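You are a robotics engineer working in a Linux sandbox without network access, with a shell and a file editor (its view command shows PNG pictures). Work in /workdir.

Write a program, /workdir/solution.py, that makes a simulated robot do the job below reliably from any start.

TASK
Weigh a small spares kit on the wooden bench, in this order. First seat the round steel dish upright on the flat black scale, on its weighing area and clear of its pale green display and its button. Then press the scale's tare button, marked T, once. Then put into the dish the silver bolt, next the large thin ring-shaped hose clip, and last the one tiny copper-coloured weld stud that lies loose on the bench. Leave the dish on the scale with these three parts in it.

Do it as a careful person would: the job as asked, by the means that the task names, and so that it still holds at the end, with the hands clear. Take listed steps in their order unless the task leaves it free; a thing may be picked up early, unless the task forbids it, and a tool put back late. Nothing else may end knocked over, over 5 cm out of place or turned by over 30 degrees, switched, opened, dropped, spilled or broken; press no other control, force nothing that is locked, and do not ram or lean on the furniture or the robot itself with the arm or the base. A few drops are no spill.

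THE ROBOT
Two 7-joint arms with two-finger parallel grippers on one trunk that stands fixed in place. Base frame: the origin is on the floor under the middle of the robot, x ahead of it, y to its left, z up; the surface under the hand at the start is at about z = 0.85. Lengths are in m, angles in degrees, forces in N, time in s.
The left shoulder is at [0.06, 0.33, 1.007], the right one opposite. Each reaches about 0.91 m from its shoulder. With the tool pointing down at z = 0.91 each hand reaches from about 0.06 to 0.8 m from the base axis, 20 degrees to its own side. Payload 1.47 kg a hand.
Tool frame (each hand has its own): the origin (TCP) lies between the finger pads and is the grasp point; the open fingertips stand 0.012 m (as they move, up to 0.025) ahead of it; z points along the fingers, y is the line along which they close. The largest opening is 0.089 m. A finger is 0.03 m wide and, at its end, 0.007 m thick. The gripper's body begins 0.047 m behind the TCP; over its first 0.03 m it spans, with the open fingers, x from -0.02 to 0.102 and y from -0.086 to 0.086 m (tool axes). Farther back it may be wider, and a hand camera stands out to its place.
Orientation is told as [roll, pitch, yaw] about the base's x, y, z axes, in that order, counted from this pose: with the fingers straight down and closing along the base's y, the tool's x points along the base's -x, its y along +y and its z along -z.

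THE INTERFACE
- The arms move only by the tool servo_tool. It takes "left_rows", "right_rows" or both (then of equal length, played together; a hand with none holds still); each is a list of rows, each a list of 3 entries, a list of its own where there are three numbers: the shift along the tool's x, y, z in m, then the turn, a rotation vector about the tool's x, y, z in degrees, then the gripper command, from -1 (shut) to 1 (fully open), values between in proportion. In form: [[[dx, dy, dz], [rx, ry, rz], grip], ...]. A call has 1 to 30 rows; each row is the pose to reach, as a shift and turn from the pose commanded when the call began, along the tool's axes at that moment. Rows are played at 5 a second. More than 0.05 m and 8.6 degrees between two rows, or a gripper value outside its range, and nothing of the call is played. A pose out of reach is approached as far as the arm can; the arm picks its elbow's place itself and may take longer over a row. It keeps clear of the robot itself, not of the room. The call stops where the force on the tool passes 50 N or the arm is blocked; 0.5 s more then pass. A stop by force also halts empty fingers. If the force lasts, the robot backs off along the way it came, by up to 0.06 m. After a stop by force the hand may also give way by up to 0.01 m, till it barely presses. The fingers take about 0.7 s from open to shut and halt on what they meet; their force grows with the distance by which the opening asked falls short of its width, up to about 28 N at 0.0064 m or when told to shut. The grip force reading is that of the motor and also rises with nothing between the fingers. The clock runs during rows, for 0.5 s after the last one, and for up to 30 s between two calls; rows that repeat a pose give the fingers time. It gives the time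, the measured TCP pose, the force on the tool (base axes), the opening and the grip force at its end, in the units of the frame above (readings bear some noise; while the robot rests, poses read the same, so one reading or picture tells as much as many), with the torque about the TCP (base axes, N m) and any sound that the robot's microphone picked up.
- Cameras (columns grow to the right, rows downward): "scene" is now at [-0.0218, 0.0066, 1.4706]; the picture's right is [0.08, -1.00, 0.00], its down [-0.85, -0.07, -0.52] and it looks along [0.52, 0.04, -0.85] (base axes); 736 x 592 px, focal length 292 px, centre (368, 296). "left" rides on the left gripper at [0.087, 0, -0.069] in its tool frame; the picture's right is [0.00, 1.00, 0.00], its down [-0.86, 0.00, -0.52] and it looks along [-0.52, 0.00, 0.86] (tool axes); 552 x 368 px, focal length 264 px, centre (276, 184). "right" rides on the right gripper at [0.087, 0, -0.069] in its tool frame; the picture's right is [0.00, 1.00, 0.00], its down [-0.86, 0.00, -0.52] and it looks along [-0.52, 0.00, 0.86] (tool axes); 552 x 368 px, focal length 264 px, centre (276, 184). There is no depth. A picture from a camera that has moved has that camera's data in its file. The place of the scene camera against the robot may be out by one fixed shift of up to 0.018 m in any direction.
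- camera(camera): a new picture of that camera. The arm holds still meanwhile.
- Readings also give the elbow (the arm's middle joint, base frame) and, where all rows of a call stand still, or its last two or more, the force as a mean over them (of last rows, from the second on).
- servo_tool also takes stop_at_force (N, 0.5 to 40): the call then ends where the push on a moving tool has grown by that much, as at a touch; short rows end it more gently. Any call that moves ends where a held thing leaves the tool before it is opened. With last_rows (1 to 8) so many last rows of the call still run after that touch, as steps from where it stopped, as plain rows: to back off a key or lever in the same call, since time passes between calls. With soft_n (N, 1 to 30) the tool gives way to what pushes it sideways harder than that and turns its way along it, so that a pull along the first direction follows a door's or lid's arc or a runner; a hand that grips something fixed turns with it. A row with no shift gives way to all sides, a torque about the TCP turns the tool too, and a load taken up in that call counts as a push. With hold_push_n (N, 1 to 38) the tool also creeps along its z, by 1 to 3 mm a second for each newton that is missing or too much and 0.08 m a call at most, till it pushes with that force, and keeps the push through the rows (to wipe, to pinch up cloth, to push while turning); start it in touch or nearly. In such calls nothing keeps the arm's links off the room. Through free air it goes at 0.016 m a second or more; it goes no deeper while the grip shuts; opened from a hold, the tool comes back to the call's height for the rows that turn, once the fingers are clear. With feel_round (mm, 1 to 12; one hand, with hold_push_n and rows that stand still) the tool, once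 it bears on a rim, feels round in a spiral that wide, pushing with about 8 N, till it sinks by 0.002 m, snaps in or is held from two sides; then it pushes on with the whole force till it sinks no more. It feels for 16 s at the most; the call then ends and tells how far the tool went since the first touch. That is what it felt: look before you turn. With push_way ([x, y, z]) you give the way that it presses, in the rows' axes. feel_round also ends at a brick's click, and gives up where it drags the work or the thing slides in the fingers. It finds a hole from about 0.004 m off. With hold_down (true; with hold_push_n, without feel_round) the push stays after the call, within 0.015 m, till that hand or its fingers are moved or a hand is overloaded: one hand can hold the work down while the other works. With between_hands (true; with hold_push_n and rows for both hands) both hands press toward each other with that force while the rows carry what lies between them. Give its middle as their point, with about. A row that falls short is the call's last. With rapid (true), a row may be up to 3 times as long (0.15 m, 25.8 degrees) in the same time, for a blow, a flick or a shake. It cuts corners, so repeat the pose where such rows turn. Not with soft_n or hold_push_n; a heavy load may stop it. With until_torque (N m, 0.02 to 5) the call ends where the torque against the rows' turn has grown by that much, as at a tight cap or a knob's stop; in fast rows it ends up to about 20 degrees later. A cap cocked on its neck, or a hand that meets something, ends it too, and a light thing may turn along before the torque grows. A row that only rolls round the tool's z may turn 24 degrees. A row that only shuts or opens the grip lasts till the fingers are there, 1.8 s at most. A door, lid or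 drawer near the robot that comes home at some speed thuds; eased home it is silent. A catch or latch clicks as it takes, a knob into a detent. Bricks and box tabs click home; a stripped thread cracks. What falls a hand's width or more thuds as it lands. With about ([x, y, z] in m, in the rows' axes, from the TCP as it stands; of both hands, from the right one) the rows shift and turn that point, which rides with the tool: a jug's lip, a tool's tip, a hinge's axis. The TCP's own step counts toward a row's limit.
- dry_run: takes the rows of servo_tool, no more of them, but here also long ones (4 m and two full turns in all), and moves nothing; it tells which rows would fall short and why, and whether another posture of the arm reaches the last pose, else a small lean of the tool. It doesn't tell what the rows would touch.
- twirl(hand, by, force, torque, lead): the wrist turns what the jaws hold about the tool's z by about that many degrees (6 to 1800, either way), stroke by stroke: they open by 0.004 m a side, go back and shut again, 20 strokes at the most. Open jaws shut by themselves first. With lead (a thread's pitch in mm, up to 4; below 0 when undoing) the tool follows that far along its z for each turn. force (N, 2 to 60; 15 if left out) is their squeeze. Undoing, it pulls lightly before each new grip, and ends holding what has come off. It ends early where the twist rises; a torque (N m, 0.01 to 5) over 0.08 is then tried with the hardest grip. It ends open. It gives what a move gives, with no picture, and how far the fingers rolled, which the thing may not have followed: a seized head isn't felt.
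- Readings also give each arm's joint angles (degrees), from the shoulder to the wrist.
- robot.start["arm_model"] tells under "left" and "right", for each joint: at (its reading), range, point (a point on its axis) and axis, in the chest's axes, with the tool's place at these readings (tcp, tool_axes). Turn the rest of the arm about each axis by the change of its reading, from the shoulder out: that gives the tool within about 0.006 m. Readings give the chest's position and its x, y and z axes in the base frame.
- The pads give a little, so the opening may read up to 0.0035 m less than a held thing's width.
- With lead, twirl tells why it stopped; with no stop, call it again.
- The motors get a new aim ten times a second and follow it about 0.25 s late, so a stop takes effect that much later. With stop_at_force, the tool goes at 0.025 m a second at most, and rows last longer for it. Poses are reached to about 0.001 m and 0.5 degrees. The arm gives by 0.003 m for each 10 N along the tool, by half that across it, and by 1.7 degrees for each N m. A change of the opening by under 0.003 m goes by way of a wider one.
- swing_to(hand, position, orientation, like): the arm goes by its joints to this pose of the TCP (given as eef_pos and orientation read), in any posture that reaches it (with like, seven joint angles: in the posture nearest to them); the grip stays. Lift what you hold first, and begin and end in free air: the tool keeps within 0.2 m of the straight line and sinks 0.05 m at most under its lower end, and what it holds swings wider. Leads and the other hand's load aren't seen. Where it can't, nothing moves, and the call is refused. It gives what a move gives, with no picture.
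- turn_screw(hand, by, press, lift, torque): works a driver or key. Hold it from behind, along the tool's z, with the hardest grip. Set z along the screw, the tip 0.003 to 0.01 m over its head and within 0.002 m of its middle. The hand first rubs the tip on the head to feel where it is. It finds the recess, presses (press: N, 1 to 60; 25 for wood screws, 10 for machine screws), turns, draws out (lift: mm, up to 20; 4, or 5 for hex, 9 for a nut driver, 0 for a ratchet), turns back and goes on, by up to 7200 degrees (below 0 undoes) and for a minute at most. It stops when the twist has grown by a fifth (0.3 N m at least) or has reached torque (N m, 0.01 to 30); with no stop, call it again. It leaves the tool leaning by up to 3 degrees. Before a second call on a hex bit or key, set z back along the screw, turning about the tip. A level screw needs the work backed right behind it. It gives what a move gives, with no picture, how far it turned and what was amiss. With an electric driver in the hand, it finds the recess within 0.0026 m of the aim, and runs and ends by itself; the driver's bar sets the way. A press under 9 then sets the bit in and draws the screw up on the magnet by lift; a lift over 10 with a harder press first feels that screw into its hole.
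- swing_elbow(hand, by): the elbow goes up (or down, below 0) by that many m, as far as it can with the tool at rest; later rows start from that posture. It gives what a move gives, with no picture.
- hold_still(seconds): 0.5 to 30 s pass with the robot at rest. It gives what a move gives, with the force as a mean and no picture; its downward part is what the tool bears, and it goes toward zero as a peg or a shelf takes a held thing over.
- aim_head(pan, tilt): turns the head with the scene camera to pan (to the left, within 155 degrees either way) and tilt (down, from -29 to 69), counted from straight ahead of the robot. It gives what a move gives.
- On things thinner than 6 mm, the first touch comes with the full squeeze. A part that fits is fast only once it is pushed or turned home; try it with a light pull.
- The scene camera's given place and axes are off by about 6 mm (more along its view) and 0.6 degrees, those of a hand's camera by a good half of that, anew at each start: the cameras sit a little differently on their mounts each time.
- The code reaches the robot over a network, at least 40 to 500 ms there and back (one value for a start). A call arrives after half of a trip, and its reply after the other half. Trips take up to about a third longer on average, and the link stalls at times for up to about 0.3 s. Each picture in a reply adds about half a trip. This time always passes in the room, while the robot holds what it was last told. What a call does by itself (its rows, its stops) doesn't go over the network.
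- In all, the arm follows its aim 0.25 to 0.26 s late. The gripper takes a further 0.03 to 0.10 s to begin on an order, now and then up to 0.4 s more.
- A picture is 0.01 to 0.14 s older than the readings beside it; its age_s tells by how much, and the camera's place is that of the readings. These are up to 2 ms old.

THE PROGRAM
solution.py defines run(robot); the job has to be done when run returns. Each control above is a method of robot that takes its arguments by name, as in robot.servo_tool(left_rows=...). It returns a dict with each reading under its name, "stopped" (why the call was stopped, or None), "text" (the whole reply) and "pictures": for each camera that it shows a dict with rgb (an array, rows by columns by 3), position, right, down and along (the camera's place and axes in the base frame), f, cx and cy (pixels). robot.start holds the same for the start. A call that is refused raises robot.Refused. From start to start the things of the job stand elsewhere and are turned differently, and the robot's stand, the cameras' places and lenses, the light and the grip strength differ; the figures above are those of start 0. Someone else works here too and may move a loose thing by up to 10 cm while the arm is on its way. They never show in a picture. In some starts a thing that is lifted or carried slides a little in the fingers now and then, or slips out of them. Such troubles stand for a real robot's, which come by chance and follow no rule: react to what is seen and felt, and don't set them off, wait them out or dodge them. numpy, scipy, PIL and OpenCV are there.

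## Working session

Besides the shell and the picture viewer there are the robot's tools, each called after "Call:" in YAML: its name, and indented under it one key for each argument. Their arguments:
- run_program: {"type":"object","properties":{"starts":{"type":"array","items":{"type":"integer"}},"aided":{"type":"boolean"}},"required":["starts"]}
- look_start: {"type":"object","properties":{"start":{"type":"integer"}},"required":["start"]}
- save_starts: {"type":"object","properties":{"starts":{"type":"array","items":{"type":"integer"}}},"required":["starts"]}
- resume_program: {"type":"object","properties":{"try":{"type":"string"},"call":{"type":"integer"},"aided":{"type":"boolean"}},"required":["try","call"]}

Start 0 reads:
t: 0.0
left_eef_pos: [0.3592, 0.1563, 1.1407]
left_orientation: [0.0, 0.0, 0.0]
left_wrist_force: [0.9, 1.0, -0.3]
left_wrist_torque: [0.0, 0.0, -0.02]
left_grip_width: 0.0889
left_grip_force: 0.0
left_joint angles: [49.2, -24.5, -13.8, 111.3, -5.7, 92.6, -143.7]
left_elbow: [0.0194, 0.3945, 1.2932]
right_eef_pos: [0.4248, -0.1843, 1.0803]
right_orientation: [0.0, 0.0, 0.0]
right_wrist_force: [0.2, -0.1, 0.3]
right_wrist_torque: [0.0, -0.01, 0.01]
right_grip_width: 0.0891
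right_grip_force: 0.1
right_joint angles: [72.7, -23.5, -41.0, 114.9, -15.3, 83.6, -144.0]
right_elbow: [0.0669, -0.4154, 1.2908]
chest position: [-0.0, 0.0001, 1.0068]
chest axes: [[1.0, 0.0, 0.0], [0.0, 1.0, 0.0], [0.0, 0.0, 1.0]]
head pan, tilt: [4.7, 58.7]
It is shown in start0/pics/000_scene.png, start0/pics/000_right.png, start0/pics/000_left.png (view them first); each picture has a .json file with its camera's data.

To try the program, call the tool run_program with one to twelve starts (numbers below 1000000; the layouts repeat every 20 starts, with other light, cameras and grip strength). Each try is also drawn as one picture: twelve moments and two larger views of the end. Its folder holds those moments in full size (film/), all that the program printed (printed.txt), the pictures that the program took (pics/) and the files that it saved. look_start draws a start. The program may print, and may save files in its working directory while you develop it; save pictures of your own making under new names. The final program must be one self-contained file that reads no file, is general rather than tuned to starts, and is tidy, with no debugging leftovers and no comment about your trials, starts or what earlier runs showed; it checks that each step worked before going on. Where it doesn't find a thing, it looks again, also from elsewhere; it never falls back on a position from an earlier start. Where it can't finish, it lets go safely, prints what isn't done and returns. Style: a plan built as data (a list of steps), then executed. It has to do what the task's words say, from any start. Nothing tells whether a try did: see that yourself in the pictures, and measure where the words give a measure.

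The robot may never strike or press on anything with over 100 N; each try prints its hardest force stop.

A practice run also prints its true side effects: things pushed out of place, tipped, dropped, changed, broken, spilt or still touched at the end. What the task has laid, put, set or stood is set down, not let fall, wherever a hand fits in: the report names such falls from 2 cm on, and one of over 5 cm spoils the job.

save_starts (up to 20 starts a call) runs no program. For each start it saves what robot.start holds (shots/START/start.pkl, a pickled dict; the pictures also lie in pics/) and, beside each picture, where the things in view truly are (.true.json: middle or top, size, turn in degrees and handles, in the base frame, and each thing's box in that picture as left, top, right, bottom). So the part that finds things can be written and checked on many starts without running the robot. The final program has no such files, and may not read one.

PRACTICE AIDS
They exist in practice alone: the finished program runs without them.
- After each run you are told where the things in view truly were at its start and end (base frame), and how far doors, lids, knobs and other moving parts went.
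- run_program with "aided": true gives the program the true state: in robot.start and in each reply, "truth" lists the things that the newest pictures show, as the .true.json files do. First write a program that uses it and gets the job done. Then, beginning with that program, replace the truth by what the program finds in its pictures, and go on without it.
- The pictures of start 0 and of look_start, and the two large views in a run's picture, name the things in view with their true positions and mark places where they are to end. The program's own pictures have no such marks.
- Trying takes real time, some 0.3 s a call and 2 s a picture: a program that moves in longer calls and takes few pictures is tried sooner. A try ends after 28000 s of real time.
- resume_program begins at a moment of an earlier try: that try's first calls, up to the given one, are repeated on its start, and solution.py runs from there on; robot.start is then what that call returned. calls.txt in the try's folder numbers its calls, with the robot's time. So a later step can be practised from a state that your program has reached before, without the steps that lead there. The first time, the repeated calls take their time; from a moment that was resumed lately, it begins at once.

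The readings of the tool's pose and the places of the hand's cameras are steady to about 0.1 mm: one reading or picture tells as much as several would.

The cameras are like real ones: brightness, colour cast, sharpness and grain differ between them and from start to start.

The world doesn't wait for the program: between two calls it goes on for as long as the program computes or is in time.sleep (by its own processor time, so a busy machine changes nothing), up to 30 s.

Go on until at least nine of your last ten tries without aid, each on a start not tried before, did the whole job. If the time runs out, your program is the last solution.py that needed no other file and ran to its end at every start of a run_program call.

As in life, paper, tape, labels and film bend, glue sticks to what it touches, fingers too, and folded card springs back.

```bash
cd /workdir; ls -laR . | head -50; cat start0/pics/*.json; nproc; free -g; python3 -c "import numpy, scipy, cv2, PIL; print(numpy.__version__, scipy.__version__, cv2.__version__)"
```

```text
.:
total 16
drwxr-xr-x  4 agent agent 4096 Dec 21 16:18 .
drwxr-xr-x 22 root  root  4096 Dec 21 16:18 ..
drwxr-xr-x  2 agent agent 4096 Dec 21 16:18 pics
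drwxr-xr-x  3 agent agent 4096 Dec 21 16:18 start0

./pics:
total 8
drwxr-xr-x 2 agent agent 4096 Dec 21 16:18 .
drwxr-xr-x 4 agent agent 4096 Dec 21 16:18 ..

./start0:
total 12
drwxr-xr-x 3 agent agent 4096 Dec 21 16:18 .
drwxr-xr-x 4 agent agent 4096 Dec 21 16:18 ..
drwxr-xr-x 2 agent agent 4096 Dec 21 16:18 pics

./start0/pics:
total 1296
drwxr-xr-x 2 agent agent   4096 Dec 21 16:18 .
drwxr-xr-x 3 agent agent   4096 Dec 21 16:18 ..
-rw-r--r-- 1 agent agent    195 Jan  1  1970 000_left.json
-rw-r--r-- 1 agent agent 320530 Jan  1  1970 000_left.png
-rw-r--r-- 1 agent agent    198 Jan  1  1970 000_right.json
-rw-r--r-- 1 agent agent 302843 Jan  1  1970 000_right.png
-rw-r--r-- 1 agent agent    198 Jan  1  1970 000_scene.json
-rw-r--r-- 1 agent agent 679751 Jan  1  1970 000_scene.png
{"position": [0.2721, 0.155, 1.2098], "right": [-0.0004, 1.0, -0.0003], "down": [0.8559, 0.0004, 0.5172], "along": [0.5172, -0.0001, -0.8559], "f": 263.6, "cx": 276.0, "cy": 184.0, "age_s": 0.05}{"position": [0.3388, -0.1836, 1.1504], "right": [-0.0001, 1.0, -0.0002], "down": [0.8561, 0.0001, 0.5168], "along": [0.5168, -0.0002, -0.8561], "f": 263.6, "cx": 276.0, "cy": 184.0, "age_s": 0.034}{"position": [-0.0218, 0.0066, 1.4706], "right": [0.0817, -0.9967, 0.0], "down": [-0.852, -0.0699, -0.5188], "along": [0.5171, 0.0424, -0.8549], "f": 292.2, "cx": 368.0, "cy": 296.0, "age_s": 0.054}2
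               total        used        free      shared  buff/cache   available
Mem:               3           0           3           0           0           3
Swap:              0           0           0
2.3.5 1.16.1 4.12.0
```

View /workdir/start0/pics/000_scene.png

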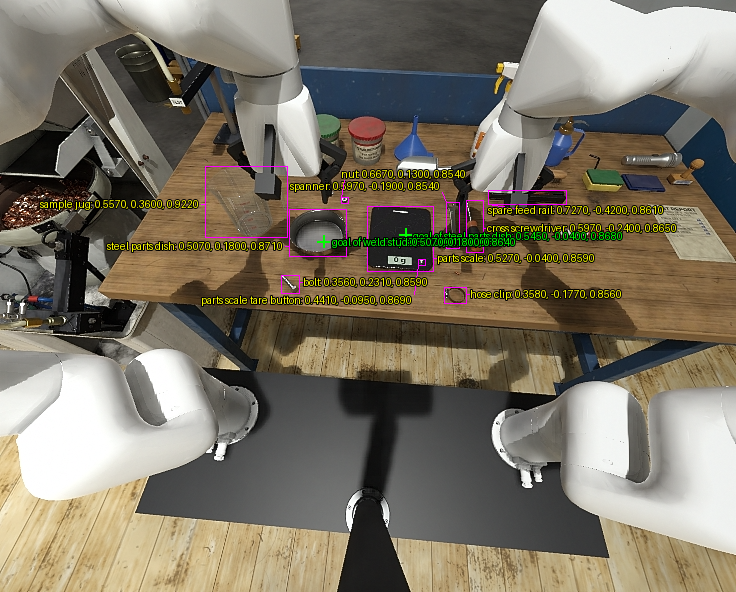

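View /workdir/start0/pics/000_right.png

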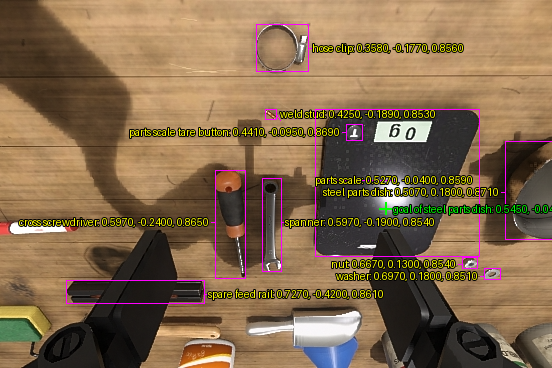

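View /workdir/start0/pics/000_left.png

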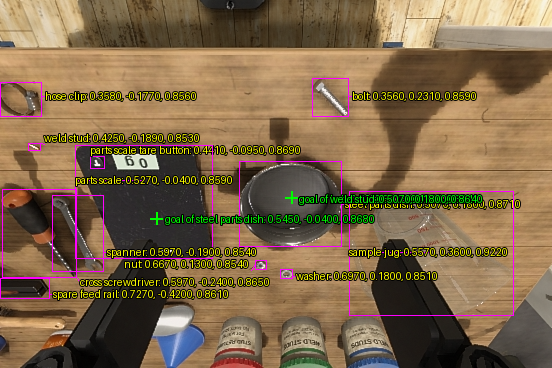

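Call:
save_starts:
  starts: [0,1,2,3,4,5,6,7,8,9,10,11,12,13,14,15,16,17,18,19]

```text
shots/0: start.pkl, pics/000_scene.true.json, pics/000_right.true.json, pics/000_left.true.json
shots/1: start.pkl, pics/000_scene.true.json, pics/000_right.true.json, pics/000_left.true.json
shots/2: start.pkl, pics/000_scene.true.json, pics/000_right.true.json, pics/000_left.true.json
shots/3: start.pkl, pics/000_scene.true.json, pics/000_right.true.json, pics/000_left.true.json
shots/4: start.pkl, pics/000_scene.true.json, pics/000_right.true.json, pics/000_left.true.json
shots/5: start.pkl, pics/000_scene.true.json, pics/000_right.true.json, pics/000_left.true.json
shots/6: start.pkl, pics/000_scene.true.json, pics/000_right.true.json, pics/000_left.true.json
shots/7: start.pkl, pics/000_scene.true.json, pics/000_right.true.json, pics/000_left.true.json
shots/8: start.pkl, pics/000_scene.true.json, pics/000_right.true.json, pics/000_left.true.json
shots/9: start.pkl, pics/000_scene.true.json, pics/000_right.true.json, pics/000_left.true.json
shots/10: start.pkl, pics/000_scene.true.json, pics/000_right.true.json, pics/000_left.true.json
shots/11: start.pkl, pics/000_scene.true.json, pics/000_right.true.json, pics/000_left.true.json
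shots/12: start.pkl, pics/000_scene.true.json, pics/000_right.true.json, pics/000_left.true.json
shots/13: start.pkl, pics/000_scene.true.json, pics/000_right.true.json, pics/000_left.true.json
shots/14: start.pkl, pics/000_scene.true.json, pics/000_right.true.json, pics/000_left.true.json
shots/15: start.pkl, pics/000_scene.true.json, pics/000_right.true.json, pics/000_left.true.json
shots/16: start.pkl, pics/000_scene.true.json, pics/000_right.true.json, pics/000_left.true.json
shots/17: start.pkl, pics/000_scene.true.json, pics/000_right.true.json, pics/000_left.true.json
shots/18: start.pkl, pics/000_scene.true.json, pics/000_right.true.json, pics/000_left.true.json
shots/19: start.pkl, pics/000_scene.true.json, pics/000_right.true.json, pics/000_left.true.json
```

```bash
cd /workdir; ls shots/0 shots/0/pics; cat shots/0/pics/000_scene.true.json; echo; cat shots/0/pics/000_right.true.json; python3 -c "
import pickle
d=pickle.load(open('shots/0/start.pkl','rb'))
for k,v in d.items():
    if k=='pictures':
        for c,p in v.items(): print(c,{a:(b.shape if hasattr(b,'shape') and a=='rgb' else b) for a,b in p.items()})
    else: print(k,repr(v))
"
```

```text
shots/0:
pics
start.pkl

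shots/0/pics:
000_left.json
000_left.png
000_left.true.json
000_right.json
000_right.png
000_right.true.json
000_scene.json
000_scene.png
000_scene.true.json
{"time_s": 0.0, "things": [{"name": "steel parts dish", "centre": [0.507, 0.18, 0.871], "size": [0.15, 0.146, 0.042], "yaw": -90.0, "tilt": 0, "foot_top_z": [0.85, 0.892], "box": [289, 209, 346, 256]}, {"name": "parts scale pan", "top": [0.545, -0.04, 0.868], "size": [0.146, 0.14], "yaw": -90.0}, {"name": "parts scale tare button", "centre": [0.441, -0.095, 0.869], "handles": [[0.441, -0.095, 0.871]], "moves": "slides", "axis": [0.0, 0.0, -1.0], "now": -0.0, "shut_open": [0.0, 0.002], "box": [418, 259, 425, 265]}, {"name": "bolt", "centre": [0.356, 0.231, 0.859], "size": [0.058, 0.02, 0.017], "yaw": 45.0, "tilt": 0, "foot_top_z": [0.85, 0.867], "box": [281, 275, 299, 293]}, {"name": "parts dish", "top": [0.507, 0.18, 0.864], "size": [0.094, 0.094], "yaw": -90.0}, {"name": "hose clip", "centre": [0.358, -0.177, 0.856], "size": [0.042, 0.049, 0.012], "yaw": 170.0, "tilt": 0, "foot_top_z": [0.85, 0.862], "box": [444, 287, 466, 303]}, {"name": "weld stud", "centre": [0.425, -0.189, 0.853], "size": [0.013, 0.006, 0.006], "yaw": -128.0, "tilt": 4, "foot_top_z": [0.849, 0.856]}, {"name": "cross screwdriver", "centre": [0.597, -0.24, 0.865], "size": [0.204, 0.034, 0.031], "yaw": 2.0, "tilt": 0, "foot_top_z": [0.85, 0.881], "handles": [[0.541, -0.242, 0.865]], "box": [466, 200, 483, 252]}, {"name": "parts scale", "centre": [0.527, -0.04, 0.859], "size": [0.17, 0.22, 0.018], "yaw": -90.0, "tilt": 0, "foot_top_z": [0.85, 0.868], "box": [367, 206, 433, 271]}, {"name": "spanner", "centre": [0.597, -0.19, 0.854], "size": [0.174, 0.03, 0.009], "yaw": 0.0, "tilt": 1, "foot_top_z": [0.848, 0.859], "handles": [[0.598, -0.191, 0.854]],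 "box": [446, 202, 459, 248]}, {"name": "sample jug", "centre": [0.557, 0.36, 0.922], "size": [0.173, 0.12, 0.145], "yaw": -70.0, "tilt": 0, "foot_top_z": [0.85, 0.995], "handles": [[0.584, 0.285, 0.93]], "box": [205, 166, 287, 237]}, {"name": "nut", "centre": [0.667, 0.13, 0.854], "size": [0.019, 0.016, 0.008], "yaw": -80.0, "tilt": 0, "foot_top_z": [0.85, 0.858], "box": [341, 197, 348, 203]}, {"name": "spare feed rail", "centre": [0.727, -0.42, 0.861], "size": [0.22, 0.032, 0.022], "yaw": -90.0, "tilt": 0, "foot_top_z": [0.85, 0.872], "box": [488, 190, 566, 204]}, {"name": "washer", "centre": [0.697, 0.18, 0.851], "size": [0.024, 0.024, 0.003], "yaw": -90.0, "tilt": 0, "foot_top_z": [0.85, 0.853]}]}
{"time_s": 0.0, "things": [{"name": "steel parts dish", "centre": [0.507, 0.18, 0.871], "size": [0.15, 0.146, 0.042], "yaw": -90.0, "tilt": 0, "foot_top_z": [0.85, 0.892], "box": [505, 141, 552, 239]}, {"name": "parts scale pan", "top": [0.545, -0.04, 0.868], "size": [0.146, 0.14], "yaw": -90.0}, {"name": "parts scale tare button", "centre": [0.441, -0.095, 0.869], "handles": [[0.441, -0.095, 0.871]], "moves": "slides", "axis": [0.0, 0.0, -1.0], "now": -0.0, "shut_open": [0.0, 0.002], "box": [346, 124, 362, 140]}, {"name": "bolt", "centre": [0.356, 0.231, 0.859], "size": [0.058, 0.02, 0.017], "yaw": 45.0, "tilt": 0, "foot_top_z": [0.85, 0.867]}, {"name": "parts dish", "top": [0.507, 0.18, 0.864], "size": [0.094, 0.094], "yaw": -90.0}, {"name": "hose clip", "centre": [0.358, -0.177, 0.856], "size": [0.042, 0.049, 0.012], "yaw": 170.0, "tilt": 0, "foot_top_z": [0.85, 0.862], "box": [256, 24, 308, 71]}, {"name": "weld stud", "centre": [0.425, -0.189, 0.853], "size": [0.013, 0.006, 0.006], "yaw": -128.0, "tilt": 4, "foot_top_z": [0.849, 0.856], "box": [265, 109, 276, 119]}, {"name":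 "cross screwdriver", "centre": [0.597, -0.24, 0.865], "size": [0.204, 0.034, 0.031], "yaw": 2.0, "tilt": 0, "foot_top_z": [0.85, 0.881], "handles": [[0.541, -0.242, 0.865]], "box": [215, 170, 245, 278]}, {"name": "parts scale", "centre": [0.527, -0.04, 0.859], "size": [0.17, 0.22, 0.018], "yaw": -90.0, "tilt": 0, "foot_top_z": [0.85, 0.868], "box": [315, 109, 479, 256]}, {"name": "spanner", "centre": [0.597, -0.19, 0.854], "size": [0.174, 0.03, 0.009], "yaw": 0.0, "tilt": 1, "foot_top_z": [0.848, 0.859], "handles": [[0.598, -0.191, 0.854]], "box": [262, 178, 281, 271]}, {"name": "sample jug", "centre": [0.557, 0.36, 0.922], "size": [0.173, 0.12, 0.145], "yaw": -70.0, "tilt": 0, "foot_top_z": [0.85, 0.995], "handles": [[0.584, 0.285, 0.93]]}, {"name": "nut", "centre": [0.667, 0.13, 0.854], "size": [0.019, 0.016, 0.008], "yaw": -80.0, "tilt": 0, "foot_top_z": [0.85, 0.858], "box": [462, 257, 477, 268]}, {"name": "spare feed rail", "centre": [0.727, -0.42, 0.861], "size": [0.22, 0.032, 0.022], "yaw": -90.0, "tilt": 0, "foot_top_z": [0.85, 0.872], "box": [66, 280, 204, 303]}, {"name": "washer", "centre": [0.697, 0.18, 0.851], "size": [0.024, 0.024, 0.003], "yaw": -90.0, "tilt": 0, "foot_top_z": [0.85, 0.853], "box": [484, 268, 500, 279]}]}stopped None
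text 't: 0.0\nleft_eef_pos: [0.3592, 0.1563, 1.1407]\nleft_orientation: [0.0, 0.0, 0.0]\nleft_wrist_force: [0.9, 1.0, -0.3]\nleft_wrist_torque: [0.0, 0.0, -0.02]\nleft_grip_width: 0.0889\nleft_grip_force: 0.0\nleft_joint angles: [49.2, -24.5, -13.8, 111.3, -5.7, 92.6, -143.7]\nleft_elbow: [0.0194, 0.3945, 1.2932]\nright_eef_pos: [0.4248, -0.1843, 1.0803]\nright_orientation: [0.0, 0.0, 0.0]\nright_wrist_force: [0.2, -0.1, 0.3]\nright_wrist_torque: [0.0, -0.01, 0.01]\nright_grip_width: 0.0891\nright_grip_force: 0.1\nright_joint angles: [72.7, -23.5, -41.0, 114.9, -15.3, 83.6, -144.0]\nright_elbow: [0.0669, -0.4154, 1.2908]\nchest position: [-0.0, 0.0001, 1.0068]\nchest axes: [[1.0, 0.0, 0.0], [0.0, 1.0, 0.0], [0.0, 0.0, 1.0]]\nhead pan, tilt: [4.7, 58.7]'
t 0.0
left_eef_pos [0.3592, 0.1563, 1.1407]
left_orientation [0.0, 0.0, 0.0]
left_wrist_force [0.9, 1.0, -0.3]
left_wrist_torque [0.0, 0.0, -0.02]
left_grip_width 0.0889
left_grip_force 0.0
left_joint angles [49.2, -24.5, -13.8, 111.3, -5.7, 92.6, -143.7]
left_elbow [0.0194, 0.3945, 1.2932]
right_eef_pos [0.4248, -0.1843, 1.0803]
right_orientation [0.0, 0.0, 0.0]
right_wrist_force [0.2, -0.1, 0.3]
right_wrist_torque [0.0, -0.01, 0.01]
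right_grip_width 0.0891
right_grip_force 0.1
right_joint angles [72.7, -23.5, -41.0, 114.9, -15.3, 83.6, -144.0]
right_elbow [0.0669, -0.4154, 1.2908]
chest position [-0.0, 0.0001, 1.0068]
chest axes [[1.0, 0.0, 0.0], [0.0, 1.0, 0.0], [0.0, 0.0, 1.0]]
head pan, tilt [4.7, 58.7]
scene {'position': array([-0.0218,  0.0066,  1.4706]), 'right': array([ 0.0817, -0.9967,  0.    ]), 'down': array([-0.852 , -0.0699, -0.5188]), 'along': array([ 0.5171,  0.0424, -0.8549]), 'f': 292.2, 'cx': 368.0, 'cy': 296.0, 'age_s': 0.054, 'rgb': (592, 736, 3)}
right {'position': array([ 0.3388, -0.1836,  1.1504]), 'right': array([-1.e-04,  1.e+00, -2.e-04]), 'down': array([8.561e-01, 1.000e-04, 5.168e-01]), 'along': array([ 5.168e-01, -2.000e-04, -8.561e-01]), 'f': 263.6, 'cx': 276.0, 'cy': 184.0, 'age_s': 0.034, 'rgb': (368, 552, 3)}
left {'position': array([0.2721, 0.155 , 1.2098]), 'right': array([-4.e-04,  1.e+00, -3.e-04]), 'down': array([8.559e-01, 4.000e-04, 5.172e-01]), 'along': array([ 5.172e-01, -1.000e-04, -8.559e-01]), 'f': 263.6, 'cx': 276.0, 'cy': 184.0, 'age_s': 0.05, 'rgb': (368, 552, 3)}
arm_model {'left': {'at': [49.17, -24.53, -13.85, 111.25, -5.71, 92.64, -143.73], 'range': [[-175.0, 175.0], [-116.0, 118.0], [-175.0, 175.0], [-3.0, 181.0], [-175.0, 175.0], [-95.0, 178.0], [-175.0, 175.0]], 'point': [[0.06, 0.33, 0.0], [0.06, 0.33, 0.0], [-0.0195, 0.422, 0.2666], [0.0203, 0.3952, 0.2877], [0.2978, 0.2011, 0.3805], [0.2978, 0.2011, 0.3805], [0.3591, 0.1561, 0.2835]], 'axis': [[0.0, 0.0, -1.0], [0.7566, 0.6538, 0.0], [0.2715, -0.3141, -0.9097], [0.5923, 0.7996, -0.0994], [-0.8054, 0.5909, -0.046], [0.5915, 0.8063, 0.0], [0.0001, 0.0, 1.0]], 'slides': [False, False, False, False, False, False, False], 'tcp': [0.3591, 0.1561, 0.1337], 'tool_axes': [[-1.0, -0.0001, 0.0001], [0.0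, 1.0, 0.0], [-0.0001, 0.0, -1.0]]}, 'right': {'at': [72.71, -23.55, -40.95, 114.91, -15.25, 83.56, -144.04], 'range': [[-175.0, 175.0], [-116.0, 118.0], [-175.0, 175.0], [-3.0, 181.0], [-175.0, 175.0], [-95.0, 178.0], [-175.0, 175.0]], 'point': [[0.06, -0.33, 0.0], [0.06, -0.33, 0.0], [0.0252, -0.4418, 0.2686], [0.0689, -0.4173, 0.2844], [0.3631, -0.229, 0.3202], [0.3631, -0.229, 0.3202], [0.4246, -0.1843, 0.2232]], 'axis': [[0.0, 0.0, 1.0], [-0.9548, 0.2972, 0.0], [-0.1187, -0.3814, 0.9167], [-0.5426, 0.7981, 0.2618], [0.8042, 0.5836, -0.1125], [-0.5873, 0.8094, 0.0004], [-0.0006, 0.0001, -1.0]], 'slides': [False, False, False, False, False, False, False], 'tcp': [0.4245, -0.1843, 0.0734], 'tool_axes': [[-1.0, -0.0001, 0.0006], [-0.0001, 1.0, 0.0001], [-0.0006, 0.0001, -1.0]]}}
```

```bash
cd /workdir; cat > summ.py <<'E'
import json,pickle,glob
for s in range(20):
    d=pickle.load(open(f'shots/{s}/start.pkl','rb'))
    T={}
    for c in ['scene','left','right']:
        for t in json.load(open(f'shots/{s}/pics/000_{c}.true.json'))['things']:
            T.setdefault(t['name'],t)
    print('==',s,d['left_eef_pos'],d['right_eef_pos'],d['left_orientation'],d['right_orientation'],d['head pan, tilt'],d['chest position'],d['pictures']['scene']['f'],d['pictures']['left']['f'],d['pictures']['right']['f'])
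    for n in sorted(T):
        t=T[n]
        print('   ',n.ljust(26),t.get('centre',t.get('top')),t.get('size'),t.get('yaw'),t.get('tilt'),t.get('foot_top_z'))
E
python3 summ.py | head -170
```

```text
== 0 [0.3592, 0.1563, 1.1407] [0.4248, -0.1843, 1.0803] [0.0, 0.0, 0.0] [0.0, 0.0, 0.0] [4.7, 58.7] [-0.0, 0.0001, 1.0068] 292.2 263.6 263.6
    bolt                       [0.356, 0.231, 0.859] [0.058, 0.02, 0.017] 45.0 0 [0.85, 0.867]
    cross screwdriver          [0.597, -0.24, 0.865] [0.204, 0.034, 0.031] 2.0 0 [0.85, 0.881]
    hose clip                  [0.358, -0.177, 0.856] [0.042, 0.049, 0.012] 170.0 0 [0.85, 0.862]
    nut                        [0.667, 0.13, 0.854] [0.019, 0.016, 0.008] -80.0 0 [0.85, 0.858]
    parts dish                 [0.507, 0.18, 0.864] [0.094, 0.094] -90.0 None None
    parts scale                [0.527, -0.04, 0.859] [0.17, 0.22, 0.018] -90.0 0 [0.85, 0.868]
    parts scale pan            [0.545, -0.04, 0.868] [0.146, 0.14] -90.0 None None
    parts scale tare button    [0.441, -0.095, 0.869] None None None None
    sample jug                 [0.557, 0.36, 0.922] [0.173, 0.12, 0.145] -70.0 0 [0.85, 0.995]
    spanner                    [0.597, -0.19, 0.854] [0.174, 0.03, 0.009] 0.0 1 [0.848, 0.859]
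    spare feed rail            [0.727, -0.42, 0.861] [0.22, 0.032, 0.022] -90.0 0 [0.85, 0.872]
    steel parts dish           [0.507, 0.18, 0.871] [0.15, 0.146, 0.042] -90.0 0 [0.85, 0.892]
    washer                     [0.697, 0.18, 0.851] [0.024, 0.024, 0.003] -90.0 0 [0.85, 0.853]
    weld stud                  [0.425, -0.189, 0.853] [0.013, 0.006, 0.006] -128.0 4 [0.849, 0.856]
== 1 [0.369, 0.5846, 1.0741] [0.3404, -0.1935, 1.1618] [0.0, 0.0, 0.0] [0.0, 0.0, 0.0] [2.7, 53.1] [0.0001, 0.0001, 1.0069] 377.9 263.6 263.6
    bolt                       [0.321, 0.088, 0.858] [0.058, 0.02, 0.017] -177.0 1 [0.849, 0.867]
    cross screwdriver          [0.653, -0.29, 0.865] [0.204, 0.034, 0.031] 2.0 0 [0.85, 0.881]
    hose clip                  [0.434, 0.007, 0.856] [0.042, 0.049, 0.012] 170.0 0 [0.85, 0.862]
    parts dish                 [0.563, 0.13, 0.864] [0.094, 0.094] -90.0 None None
    parts scale                [0.583, -0.09, 0.859] [0.17, 0.22, 0.018] -90.0 0 [0.85, 0.868]
    parts scale pan            [0.601, -0.09, 0.868] [0.146, 0.14] -90.0 None None
    parts scale tare button    [0.497, -0.145, 0.869] None None None None
    sample jug                 [0.613, 0.31, 0.922] [0.173, 0.12, 0.145] -70.0 0 [0.85, 0.995]
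    spanner                    [0.653, -0.24, 0.854] [0.174, 0.03, 0.009] 0.0 1 [0.848, 0.859]
    steel parts dish           [0.563, 0.13, 0.871] [0.15, 0.146, 0.042] -90.0 0 [0.85, 0.892]
== 2 [0.3689, 0.2792, 1.1274] [0.3803, -0.0932, 1.1456] [0.0, 0.0, 0.0] [0.0, 0.0, 0.0] [5.4, 42.9] [-0.0001, -0.0001, 1.0069] 280.6 263.6 263.6
    bolt                       [0.426, 0.32, 0.859] [0.058, 0.02, 0.017] 117.0 0 [0.85, 0.867]
    hose clip                  [0.412, 0.145, 0.856] [0.042, 0.049, 0.012] -49.0 0 [0.85, 0.862]
    parts dish                 [0.68, 0.243, 0.864] [0.094, 0.094] -90.0 None None
    parts scale                [0.7, 0.023, 0.859] [0.17, 0.22, 0.018] -90.0 0 [0.85, 0.868]
    parts scale pan            [0.718, 0.023, 0.868] [0.146, 0.14] -90.0 None None
    parts scale tare button    [0.614, -0.032, 0.869] None None None None
    sample jug                 [0.73, 0.423, 0.922] [0.173, 0.12, 0.145] -70.0 0 [0.85, 0.995]
    steel parts dish           [0.68, 0.243, 0.871] [0.15, 0.146, 0.042] -90.0 0 [0.85, 0.892]
== 3 [0.374, 0.1161, 1.1693] [0.3517, -0.1725, 1.1005] [0.0, 0.0, 0.0] [0.0, 0.0, 0.0] [0.8, 55.0] [0.0003, -0.0001, 1.007] 353.2 263.6 263.6
    bolt                       [0.476, 0.146, 0.859] [0.058, 0.02, 0.017] -101.0 0 [0.85, 0.867]
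    cross screwdriver          [0.72, -0.269, 0.865] [0.204, 0.034, 0.031] 2.0 0 [0.85, 0.881]
    hose clip                  [0.408, -0.139, 0.856] [0.042, 0.049, 0.012] -53.0 0 [0.85, 0.862]
    parts dish                 [0.63, 0.125, 0.864] [0.094, 0.094] 15.0 None None
    parts scale                [0.65, -0.069, 0.859] [0.17, 0.22, 0.018] -90.0 0 [0.85, 0.868]
    parts scale pan            [0.668, -0.069, 0.868] [0.146, 0.14] -90.0 None None
    parts scale tare button    [0.564, -0.124, 0.869] None None None None
    steel parts dish           [0.63, 0.125, 0.871] [0.15, 0.146, 0.042] 15.0 0 [0.85, 0.892]
    weld stud                  [0.374, -0.344, 0.853] [0.013, 0.006, 0.006] 67.0 4 [0.849, 0.856]
== 4 [0.4344, 0.1601, 1.0689] [0.3586, -0.1571, 1.1007] [0.0, 0.0, 0.0] [0.0, 0.0, 0.0] [-8.5, 44.7] [0.0001, 0.0001, 1.0069] 327.1 263.6 263.6
    bolt                       [0.452, 0.18, 0.859] [0.058, 0.02, 0.017] 11.0 0 [0.85, 0.867]
    cross screwdriver          [0.669, -0.29, 0.865] [0.204, 0.034, 0.031] 2.0 0 [0.85, 0.881]
    hose clip                  [0.348, 0.004, 0.856] [0.042, 0.049, 0.012] 57.0 0 [0.85, 0.862]
    nut                        [0.739, 0.08, 0.854] [0.019, 0.016, 0.008] -80.0 0 [0.85, 0.858]
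    parts dish                 [0.579, 0.13, 0.864] [0.094, 0.094] -90.0 None None
    parts scale                [0.599, -0.09, 0.859] [0.17, 0.22, 0.018] -90.0 0 [0.85, 0.868]
    parts scale pan            [0.617, -0.09, 0.868] [0.146, 0.14] -90.0 None None
    parts scale tare button    [0.513, -0.145, 0.869] None None None None
    sample jug                 [0.629, 0.31, 0.922] [0.173, 0.12, 0.145] -70.0 0 [0.85, 0.995]
    spanner                    [0.669, -0.24, 0.854] [0.174, 0.03, 0.009] 0.0 1 [0.848, 0.859]
    steel parts dish           [0.579, 0.13, 0.871] [0.15, 0.146, 0.042] -90.0 0 [0.85, 0.892]
    washer                     [0.769, 0.13, 0.851] [0.024, 0.024, 0.003] -90.0 0 [0.85, 0.853]
    weld stud                  [0.464, -0.057, 0.853] [0.013, 0.006, 0.006] 62.0 4 [0.849, 0.856]
== 5 [0.4093, 0.5257, 1.0687] [0.3081, -0.242, 1.1691] [0.0, 0.0, 0.0] [0.0, 0.0, 0.0] [-19.1, 54.6] [0.0, 0.0, 1.007] 339.3 263.6 263.6
    bolt                       [0.411, -0.133, 0.859] [0.058, 0.02, 0.017] -4.0 0 [0.85, 0.867]
    hose clip                  [0.393, -0.228, 0.856] [0.042, 0.049, 0.012] -75.0 0 [0.85, 0.862]
    parts dish                 [0.521, 0.051, 0.864] [0.094, 0.094] -102.0 None None
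    parts scale                [0.583, -0.14, 0.859] [0.17, 0.22, 0.018] -90.0 0 [0.85, 0.868]
    parts scale pan            [0.601, -0.14, 0.868] [0.146, 0.14] -90.0 None None
    parts scale tare button    [0.497, -0.195, 0.869] None None None None
    sample jug                 [0.613, 0.26, 0.922] [0.173, 0.12, 0.145] -70.0 0 [0.85, 0.995]
    steel parts dish           [0.521, 0.051, 0.871] [0.15, 0.146, 0.042] -102.0 0 [0.85, 0.892]
== 6 [0.3776, 0.1038, 1.1701] [0.42, -0.1937, 1.0685] [0.0, 0.0, 0.0] [0.0, 0.0, 0.0] [5.9, 40.4] [-0.0001, -0.0, 1.007] 285.8 263.6 263.6
    bolt                       [0.494, -0.085, 0.859] [0.058, 0.02, 0.017] -21.0 0 [0.85, 0.867]
    cross screwdriver          [0.77, -0.292, 0.865] [0.204, 0.034, 0.031] 2.0 0 [0.85, 0.881]
    hose clip                  [0.584, 0.045, 0.856] [0.042, 0.049, 0.012] 85.0 0 [0.85, 0.862]
    parts dish                 [0.539, 0.24, 0.864] [0.094, 0.094] -11.0 None None
    parts scale                [0.7, -0.092, 0.859] [0.17, 0.22, 0.018] -90.0 0 [0.85, 0.868]
    parts scale pan            [0.718, -0.092, 0.868] [0.146, 0.14] -90.0 None None
    parts scale tare button    [0.614, -0.147, 0.869] None None None None
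    spanner                    [0.77, -0.242, 0.854] [0.174, 0.03, 0.009] 0.0 1 [0.848, 0.859]
    steel parts dish           [0.539, 0.24, 0.871] [0.15, 0.146, 0.042] -11.0 0 [0.85, 0.892]
    weld stud                  [0.579, -0.336, 0.853] [0.013, 0.006, 0.006] 15.0 4 [0.849, 0.856]
== 7 [0.3499, 0.176, 1.149] [0.424, -0.1858, 1.0757] [0.0, 0.0, 0.0] [0.0, 0.0, 0.0] [12.0, 51.9] [-0.0, -0.0, 1.0069] 327.5 263.6 263.6
    bolt                       [0.376, 0.262, 0.859] [0.058, 0.02, 0.017] 146.0 0 [0.85, 0.867]
    cross screwdriver          [0.77, -0.248, 0.865] [0.204, 0.034, 0.031] 2.0 0 [0.85, 0.881]
    hose clip                  [0.64, -0.193, 0.856] [0.042, 0.049, 0.012] -93.0 0 [0.85, 0.862]
    parts dish                 [0.63, 0.145, 0.864] [0.094, 0.094] -100.0 None None
    parts scale                [0.7, -0.048, 0.859] [0.17, 0.22, 0.018] -90.0 0 [0.85, 0.868]
    parts scale pan            [0.718, -0.048, 0.868] [0.146, 0.14] -90.0 None None
    parts scale tare button    [0.614, -0.103, 0.869] None None None None
    spanner                    [0.77, -0.198, 0.854] [0.174, 0.03, 0.009] 0.0 1 [0.848, 0.859]
    steel parts dish           [0.63, 0.145, 0.871] [0.15, 0.146, 0.042] -100.0 0 [0.85, 0.892]
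    weld stud                  [0.49, -0.062, 0.853] [0.013, 0.006, 0.006] -135.0 4 [0.849, 0.856]
== 8 [0.4148, 0.2053, 1.1085] [0.3617, -0.1506, 1.1694] [0.0, 0.0, 0.0] [0.0, 0.0, 0.0] [18.2, 52.6] [0.0003, 0.0, 1.0069] 278.8 263.6 263.6
    bolt                       [0.463, 0.191, 0.859] [0.058, 0.02, 0.017] 112.0 0 [0.85, 0.867]
    hose clip                  [0.386, 0.119, 0.856] [0.042, 0.049, 0.012] 35.0 0 [0.85, 0.862]
    nut                        [0.747, 0.08, 0.854] [0.019, 0.016, 0.008] -80.0 0 [0.85, 0.858]
    parts dish                 [0.587, 0.13, 0.864] [0.094, 0.094] -90.0 None None
    parts scale                [0.607, -0.09, 0.859] [0.17, 0.22, 0.018] -90.0 0 [0.85, 0.868]
    parts scale pan            [0.625, -0.09, 0.868] [0.146, 0.14] -90.0 None None
    parts scale tare button    [0.521, -0.145, 0.869] None None None None
    sample jug                 [0.637, 0.31, 0.922] [0.173, 0.12, 0.145] -70.0 0 [0.85, 0.995]
    steel parts dish           [0.587, 0.13, 0.871] [0.15, 0.146, 0.042] -90.0 0 [0.85, 0.892]
    weld stud                  [0.462, 0.054, 0.853] [0.013, 0.006, 0.006] -126.0 4 [0.849, 0.856]
== 9 [0.3433, 0.613, 1.122] [0.3633, -0.1464, 1.1086] [0.0, 0.0, 0.0] [0.0, 0.0, 0.0] [11.1, 41.4] [-0.0001, 0.0001, 1.0069] 339.3 263.6 263.6
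    bolt                       [0.368, 0.103, 0.859] [0.058, 0.02, 0.017] 39.0 0 [0.85, 0.867]
    cross screwdriver          [0.675, -0.24, 0.865] [0.204, 0.034, 0.031] 2.0 0 [0.85, 0.881]
    hose clip                  [0.477, -0.213, 0.856] [0.042, 0.049, 0.012] -166.0 0 [0.85, 0.862]
    parts dish                 [0.621, 0.15, 0.864] [0.094, 0.094] 4.0 None None
    parts scale                [0.605, -0.04, 0.859] [0.17, 0.22, 0.018] -90.0 0 [0.85, 0.868]
    parts scale pan            [0.623, -0.04, 0.868] [0.146, 0.14] -90.0 None None
    parts scale tare button    [0.519, -0.095, 0.869] None None None None
    sample jug                 [0.635, 0.36, 0.922] [0.173, 0.12, 0.145] -70.0 0 [0.85, 0.995]
    spanner                    [0.675, -0.19, 0.854] [0.174, 0.03, 0.009] 0.0 1 [0.848, 0.859]
    steel parts dish           [0.621, 0.15, 0.871] [0.15, 0.146, 0.042] 4.0 0 [0.85, 0.892]
    weld stud                  [0.455, 0.081, 0.853] [0.013, 0.006, 0.006] 178.0 4 [0.849, 0.856]
== 10 [0.4147, 0.2054, 1.1245] [0.357, -0.1605, 1.1661] [0.0, 0.0, 0.0] [0.0, 0.0, 0.0] [-9.1, 45.3] [0.0001, 0.0002, 1.0069] 316.6 263.6 263.6
    bolt                       [0.426, 0.234, 0.859] [0.058, 0.02, 0.017] -1.0 0 [0.85, 0.867]
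    cross screwdriver          [0.599, -0.29, 0.865] [0.204, 0.034, 0.031] 2.0 0 [0.85, 0.881]
    hose clip                  [0.33, -0.174, 0.856] [0.042, 0.049, 0.012] -169.0 0 [0.85, 0.862]
    parts dish                 [0.567, 0.094, 0.864] [0.094, 0.094] -96.0 None None
    parts scale                [0.529, -0.09, 0.859] [0.17, 0.22, 0.018] -90.0 0 [0.85, 0.868]
    parts scale pan            [0.547, -0.09, 0.868] [0.146, 0.14] -90.0 None None
    parts scale tare button    [0.443, -0.145, 0.869] None None None None
    sample jug                 [0.559, 0.31, 0.922] [0.173, 0.12, 0.145] -70.0 0 [0.85, 0.995]
    spanner                    [0.599, -0.24, 0.854] [0.174, 0.03, 0.009] 0.0 1 [0.848, 0.859]
    steel parts dish           [0.567, 0.094, 0.871] [0.15, 0.146, 0.042] -96.0 0 [0.85, 0.892]
    washer                     [0.699, 0.13, 0.851] [0.024, 0.024, 0.003] -90.0 0 [0.85, 0.853]
    weld stud                  [0.384, 0.027, 0.853] [0.013, 0.006, 0.006] -99.0 4 [0.849, 0.856]
== 11 [0.3409, 0.1925, 1.1404] [0.3844, -0.0738, 1.0994] [0.0, 0.0, 0.0] [0.0, 0.0, 0.0] [19.3, 53.7] [0.0, -0.0001, 1.0071] 380.3 263.6 263.6
    bolt                       [0.31, 0.329, 0.859] [0.058, 0.02, 0.017] -89.0 0 [0.85, 0.867]
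    cross screwdriver          [0.67, -0.201, 0.865] [0.204, 0.034, 0.031] 2.0 0 [0.85, 0.881]
    hose clip                  [0.336, -0.037, 0.856] [0.042, 0.049, 0.012] 5.0 0 [0.85, 0.862]
    parts dish                 [0.56, 0.193, 0.864] [0.094, 0.094] 9.0 None None
    parts scale                [0.6, -0.001, 0.859] [0.17, 0.22, 0.018] -90.0 0 [0.85, 0.868]
    parts scale pan            [0.618, -0.001, 0.868] [0.146, 0.14] -90.0 None None
    parts scale tare button    [0.514, -0.056, 0.869] None None None None
    sample jug                 [0.63, 0.399, 0.922] [0.173, 0.12, 0.145] -70.0 0 [0.85, 0.995]
    spanner                    [0.67, -0.151, 0.854] [0.174, 0.03, 0.009] 0.0 1 [0.848, 0.859]
    steel parts dish           [0.56, 0.193, 0.871] [0.15, 0.146, 0.042] 9.0 0 [0.85, 0.892]
    weld stud                  [0.442, -0.142, 0.853] [0.013, 0.006, 0.006] -169.0 4 [0.849, 0.856]
== 12 [0.3372, 0.1992, 1.157] [0.3839, -0.076, 1.0854] [0.0, 0.0, 0.0] [0.0, 0.0, 0.0] [9.7, 42.3] [0.0001, -0.0, 1.007] 291.6 263.6 263.6
    bolt                       [0.33, 0.181, 0.859] [0.058, 0.02, 0.017] -107.0 0 [0.85, 0.867]
    cross screwdriver          [0.72, -0.182, 0.865] [0.204, 0.034, 0.031] 2.0 0 [0.85, 0.881]
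    hose clip                  [0.39, -0.043, 0.856] [0.042, 0.049, 0.012] 112.0 0 [0.85, 0.862]
    parts dish                 [0.635, 0.197, 0.864] [0.094, 0.094] -89.0 None None
    parts scale                [0.65, 0.018, 0.859] [0.17, 0.22, 0.018] -90.0 0 [0.85, 0.868]
    parts scale pan            [0.668, 0.018, 0.868] [0.146, 0.14] -90.0 None None
    parts scale tare button    [0.564, -0.037, 0.869] None None None None
    spanner                    [0.72, -0.132, 0.854] [0.174, 0.03, 0.009] 0.0 1 [0.848, 0.859]
    steel parts dish           [0.635, 0.197, 0.871] [0.15, 0.146, 0.042] -89.0 0 [0.85, 0.892]
    weld stud                  [0.394, 0.124, 0.853] [0.013, 0.006, 0.006] -142.0 4 [0.849, 0.856]
== 13 [0.3847, 0.0726, 1.1768] [0.3408, -0.3131, 1.1411] [0.0, 0.0, 0.0] [0.1, -0.1, 0.1] [-11.1, 53.4] [-0.0001, -0.0001, 1.0071] 323.3 263.6 263.6
    bolt                       [0.306, 0.03, 0.859] [0.058, 0.02, 0.017] -138.0 0 [0.85, 0.867]
    cross screwdriver          [0.564, -0.34, 0.865] [0.204, 0.034, 0.031] 2.0 0 [0.85, 0.881]
    hose clip                  [0.306, -0.186, 0.856] [0.042, 0.049, 0.012] -173.0 0 [0.85, 0.862]
    nut                        [0.634, 0.03, 0.854] [0.019, 0.016, 0.008] -80.0 0 [0.85, 0.858]
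    parts dish                 [0.504, 0.063, 0.864] [0.094, 0.094] -178.0 None None
    parts scale                [0.494, -0.14, 0.859] [0.17, 0.22, 0.018] -90.0 0 [0.85, 0.868]
    parts scale pan            [0.512, -0.14, 0.868] [0.146, 0.14] -90.0 None None
    parts scale tare button    [0.408, -0.195, 0.869] None None None None
    sample jug                 [0.524, 0.26, 0.922] [0.173, 0.12, 0.145] -70.0 0 [0.85, 0.995]
    spanner                    [0.564, -0.29, 0.854] [0.174, 0.03, 0.009] 0.0 1 [0.848, 0.859]
    steel parts dish           [0.504, 0.063, 0.871] [0.15, 0.146, 0.042] -178.0 0 [0.85, 0.892]
    washer                     [0.664, 0.08, 0.851] [0.024, 0.024, 0.003] -90.0 0 [0.85, 0.853]
    weld stud                  [0.298, -0.437, 0.853] [0.013, 0.006, 0.006] 98.0 4 [0.849, 0.856]
== 14 [0.3477, 0.1799, 1.1257] [0.3832, -0.0807, 1.0922] [0.0, 0.0, 0.0] [0.0, 0.0, 0.0] [7.1, 56.7] [-0.0002, -0.0, 1.007] 286.4 263.6 263.6
    bolt                       [0.346, 0.196, 0.859] [0.058, 0.02, 0.017] 170.0 0 [0.85, 0.867]
    cross screwdriver          [0.592, -0.24, 0.865] [0.204, 0.034, 0.031] 2.0 0 [0.85, 0.881]
    hose clip                  [0.342, 0.089, 0.856] [0.042, 0.049, 0.012] 111.0 0 [0.85, 0.862]
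    nut                        [0.662, 0.13, 0.854] [0.019, 0.016, 0.008] -80.0 0 [0.85, 0.858]
    parts dish                 [0.502, 0.18, 0.864] [0.094, 0.094] -90.0 None None
    parts scale                [0.522, -0.04, 0.859] [0.17, 0.22, 0.018] -90.0 0 [0.85, 0.868]
```

```bash
cd /workdir; cat > mont.py <<'E'
import sys,cv2,numpy as np
def mont(ims,cols):
    h=max(i.shape[0] for i in ims);w=max(i.shape[1] for i in ims)
    rows=(len(ims)+cols-1)//cols
    M=np.zeros((rows*h,cols*w,3),np.uint8)
    for k,i in enumerate(ims):
        M[(k//cols)*h:(k//cols)*h+i.shape[0],(k%cols)*w:(k%cols)*w+i.shape[1]]=i
    return M
if __name__=='__main__':
    for g in range(2):
        ims=[]
        for s in range(g*10,g*10+10):
            im=cv2.imread(f'shots/{s}/pics/000_scene.png')[60:380,100:700].copy()
            cv2.putText(im,str(s),(5,25),0,0.8,(0,255,255),2)
            ims.append(im)
        cv2.imwrite(f'/tmp/sc{g}.png',mont(ims,3))
E
python3 mont.py
```

```text
(no output)
```

```bash
cd /workdir; python3 summ.py | tail -n +171
```

```text
    parts scale pan            [0.54, -0.04, 0.868] [0.146, 0.14] -90.0 None None
    parts scale tare button    [0.436, -0.095, 0.869] None None None None
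    sample jug                 [0.552, 0.36, 0.922] [0.173, 0.12, 0.145] -70.0 0 [0.85, 0.995]
    spanner                    [0.592, -0.19, 0.854] [0.174, 0.03, 0.009] 0.0 1 [0.848, 0.859]
    steel parts dish           [0.502, 0.18, 0.871] [0.15, 0.146, 0.042] -90.0 0 [0.85, 0.892]
    washer                     [0.692, 0.18, 0.851] [0.024, 0.024, 0.003] -90.0 0 [0.85, 0.853]
    weld stud                  [0.383, -0.047, 0.853] [0.013, 0.006, 0.006] 116.0 4 [0.849, 0.856]
== 15 [0.3738, 0.1171, 1.1473] [0.3849, -0.2561, 1.114] [0.0, 0.0, 0.0] [0.0, 0.0, 0.0] [-15.4, 58.7] [0.0001, -0.0, 1.0069] 289.8 263.6 263.6
    bolt                       [0.329, 0.168, 0.859] [0.058, 0.02, 0.017] 166.0 0 [0.85, 0.867]
    cross screwdriver          [0.72, -0.337, 0.865] [0.204, 0.034, 0.031] 2.0 0 [0.85, 0.881]
    hose clip                  [0.352, -0.147, 0.856] [0.042, 0.049, 0.012] 151.0 0 [0.85, 0.862]
    parts dish                 [0.632, 0.057, 0.864] [0.094, 0.094] -166.0 None None
    parts scale                [0.65, -0.137, 0.859] [0.17, 0.22, 0.018] -90.0 0 [0.85, 0.868]
    parts scale pan            [0.668, -0.137, 0.868] [0.146, 0.14] -90.0 None None
    parts scale tare button    [0.564, -0.192, 0.869] None None None None
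    sample jug                 [0.68, 0.263, 0.922] [0.173, 0.12, 0.145] -70.0 0 [0.85, 0.995]
    spanner                    [0.72, -0.287, 0.854] [0.174, 0.03, 0.009] 0.0 1 [0.848, 0.859]
    steel parts dish           [0.632, 0.057, 0.871] [0.15, 0.146, 0.042] -166.0 0 [0.85, 0.892]
    weld stud                  [0.388, -0.359, 0.853] [0.013, 0.006, 0.006] -44.0 4 [0.849, 0.856]
== 16 [0.3701, 0.1284, 1.1348] [0.3662, -0.1389, 1.1102] [0.0, 0.0, 0.0] [0.0, 0.0, 0.0] [-20.6, 59.4] [-0.0001, -0.0001, 1.0071] 295.5 263.6 263.6
    bolt                       [0.432, 0.071, 0.859] [0.058, 0.02, 0.017] -91.0 0 [0.85, 0.867]
    cross screwdriver          [0.69, -0.29, 0.865] [0.204, 0.034, 0.031] 2.0 0 [0.85, 0.881]
    hose clip                  [0.367, 0.04, 0.856] [0.042, 0.049, 0.012] -53.0 0 [0.85, 0.862]
    parts dish                 [0.6, 0.13, 0.864] [0.094, 0.094] -90.0 None None
    parts scale                [0.62, -0.09, 0.859] [0.17, 0.22, 0.018] -90.0 0 [0.85, 0.868]
    parts scale pan            [0.638, -0.09, 0.868] [0.146, 0.14] -90.0 None None
    parts scale tare button    [0.534, -0.145, 0.869] None None None None
    sample jug                 [0.65, 0.31, 0.922] [0.173, 0.12, 0.145] -70.0 0 [0.85, 0.995]
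    spanner                    [0.69, -0.24, 0.854] [0.174, 0.03, 0.009] 0.0 1 [0.848, 0.859]
    steel parts dish           [0.6, 0.13, 0.871] [0.15, 0.146, 0.042] -90.0 0 [0.85, 0.892]
    weld stud                  [0.323, -0.341, 0.853] [0.013, 0.006, 0.006] -101.0 4 [0.849, 0.856]
== 17 [0.3664, 0.1382, 1.0868] [0.3722, -0.1217, 1.1312] [0.0, 0.0, 0.0] [0.0, 0.0, 0.0] [9.9, 58.5] [0.0001, -0.0001, 1.0072] 364.2 263.6 263.6
    bolt                       [0.344, 0.163, 0.859] [0.058, 0.02, 0.017] 54.0 0 [0.85, 0.867]
    cross screwdriver          [0.653, -0.24, 0.865] [0.204, 0.034, 0.031] 2.0 0 [0.85, 0.881]
    hose clip                  [0.384, -0.201, 0.856] [0.042, 0.049, 0.012] 149.0 0 [0.85, 0.862]
    nut                        [0.723, 0.13, 0.854] [0.019, 0.016, 0.008] -80.0 0 [0.85, 0.858]
    parts dish                 [0.498, 0.161, 0.864] [0.094, 0.094] 171.0 None None
    parts scale                [0.583, -0.04, 0.859] [0.17, 0.22, 0.018] -90.0 0 [0.85, 0.868]
    parts scale pan            [0.601, -0.04, 0.868] [0.146, 0.14] -90.0 None None
    parts scale tare button    [0.497, -0.095, 0.869] None None None None
    sample jug                 [0.613, 0.36, 0.922] [0.173, 0.12, 0.145] -70.0 0 [0.85, 0.995]
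    spanner                    [0.653, -0.19, 0.854] [0.174, 0.03, 0.009] 0.0 1 [0.848, 0.859]
    steel parts dish           [0.498, 0.161, 0.871] [0.15, 0.146, 0.042] 171.0 0 [0.85, 0.892]
    weld stud                  [0.352, -0.12, 0.853] [0.013, 0.006, 0.006] 147.0 4 [0.849, 0.856]
== 18 [0.3775, 0.1044, 1.0898] [0.3683, -0.1337, 1.1207] [0.0, 0.0, 0.0] [0.0, 0.0, 0.0] [-3.9, 55.4] [-0.0001, -0.0001, 1.007] 320.7 263.6 263.6
    bolt                       [0.387, 0.027, 0.859] [0.058, 0.02, 0.017] 169.0 0 [0.85, 0.867]
    cross screwdriver          [0.654, -0.29, 0.865] [0.204, 0.034, 0.031] 2.0 0 [0.85, 0.881]
    hose clip                  [0.43, -0.076, 0.856] [0.042, 0.049, 0.012] -1.0 0 [0.85, 0.862]
    nut                        [0.724, 0.08, 0.854] [0.019, 0.016, 0.008] -80.0 0 [0.85, 0.858]
    parts dish                 [0.369, 0.171, 0.864] [0.094, 0.094] -107.0 None None
    parts scale                [0.584, -0.09, 0.859] [0.17, 0.22, 0.018] -90.0 0 [0.85, 0.868]
    parts scale pan            [0.602, -0.09, 0.868] [0.146, 0.14] -90.0 None None
    parts scale tare button    [0.498, -0.145, 0.869] None None None None
    sample jug                 [0.614, 0.31, 0.922] [0.173, 0.12, 0.145] -70.0 0 [0.85, 0.995]
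    spanner                    [0.654, -0.24, 0.854] [0.174, 0.03, 0.009] 0.0 1 [0.848, 0.859]
    steel parts dish           [0.369, 0.171, 0.871] [0.15, 0.146, 0.042] -107.0 0 [0.85, 0.892]
    washer                     [0.754, 0.13, 0.851] [0.024, 0.024, 0.003] -90.0 0 [0.85, 0.853]
    weld stud                  [0.447, -0.158, 0.853] [0.013, 0.006, 0.006] -136.0 4 [0.849, 0.856]
== 19 [0.3538, 0.6023, 1.1235] [0.3719, -0.1226, 1.0776] [0.0, 0.0, 0.0] [0.0, 0.0, 0.0] [10.0, 57.0] [-0.0, 0.0001, 1.0069] 309.5 263.6 263.6
    bolt                       [0.405, 0.137, 0.859] [0.058, 0.02, 0.017] 113.0 0 [0.85, 0.867]
    cross screwdriver          [0.653, -0.24, 0.865] [0.204, 0.034, 0.031] 2.0 0 [0.85, 0.881]
    hose clip                  [0.363, -0.127, 0.856] [0.042, 0.049, 0.012] 102.0 0 [0.85, 0.862]
    parts dish                 [0.61, 0.155, 0.864] [0.094, 0.094] -79.0 None None
    parts scale                [0.583, -0.04, 0.859] [0.17, 0.22, 0.018] -90.0 0 [0.85, 0.868]
    parts scale pan            [0.601, -0.04, 0.868] [0.146, 0.14] -90.0 None None
    parts scale tare button    [0.497, -0.095, 0.869] None None None None
    sample jug                 [0.613, 0.36, 0.922] [0.173, 0.12, 0.145] -70.0 0 [0.85, 0.995]
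    spanner                    [0.653, -0.19, 0.854] [0.174, 0.03, 0.009] 0.0 1 [0.848, 0.859]
    steel parts dish           [0.61, 0.155, 0.871] [0.15, 0.146, 0.042] -79.0 0 [0.85, 0.892]
    weld stud                  [0.348, -0.178, 0.853] [0.013, 0.006, 0.006] 43.0 4 [0.849, 0.856]
```

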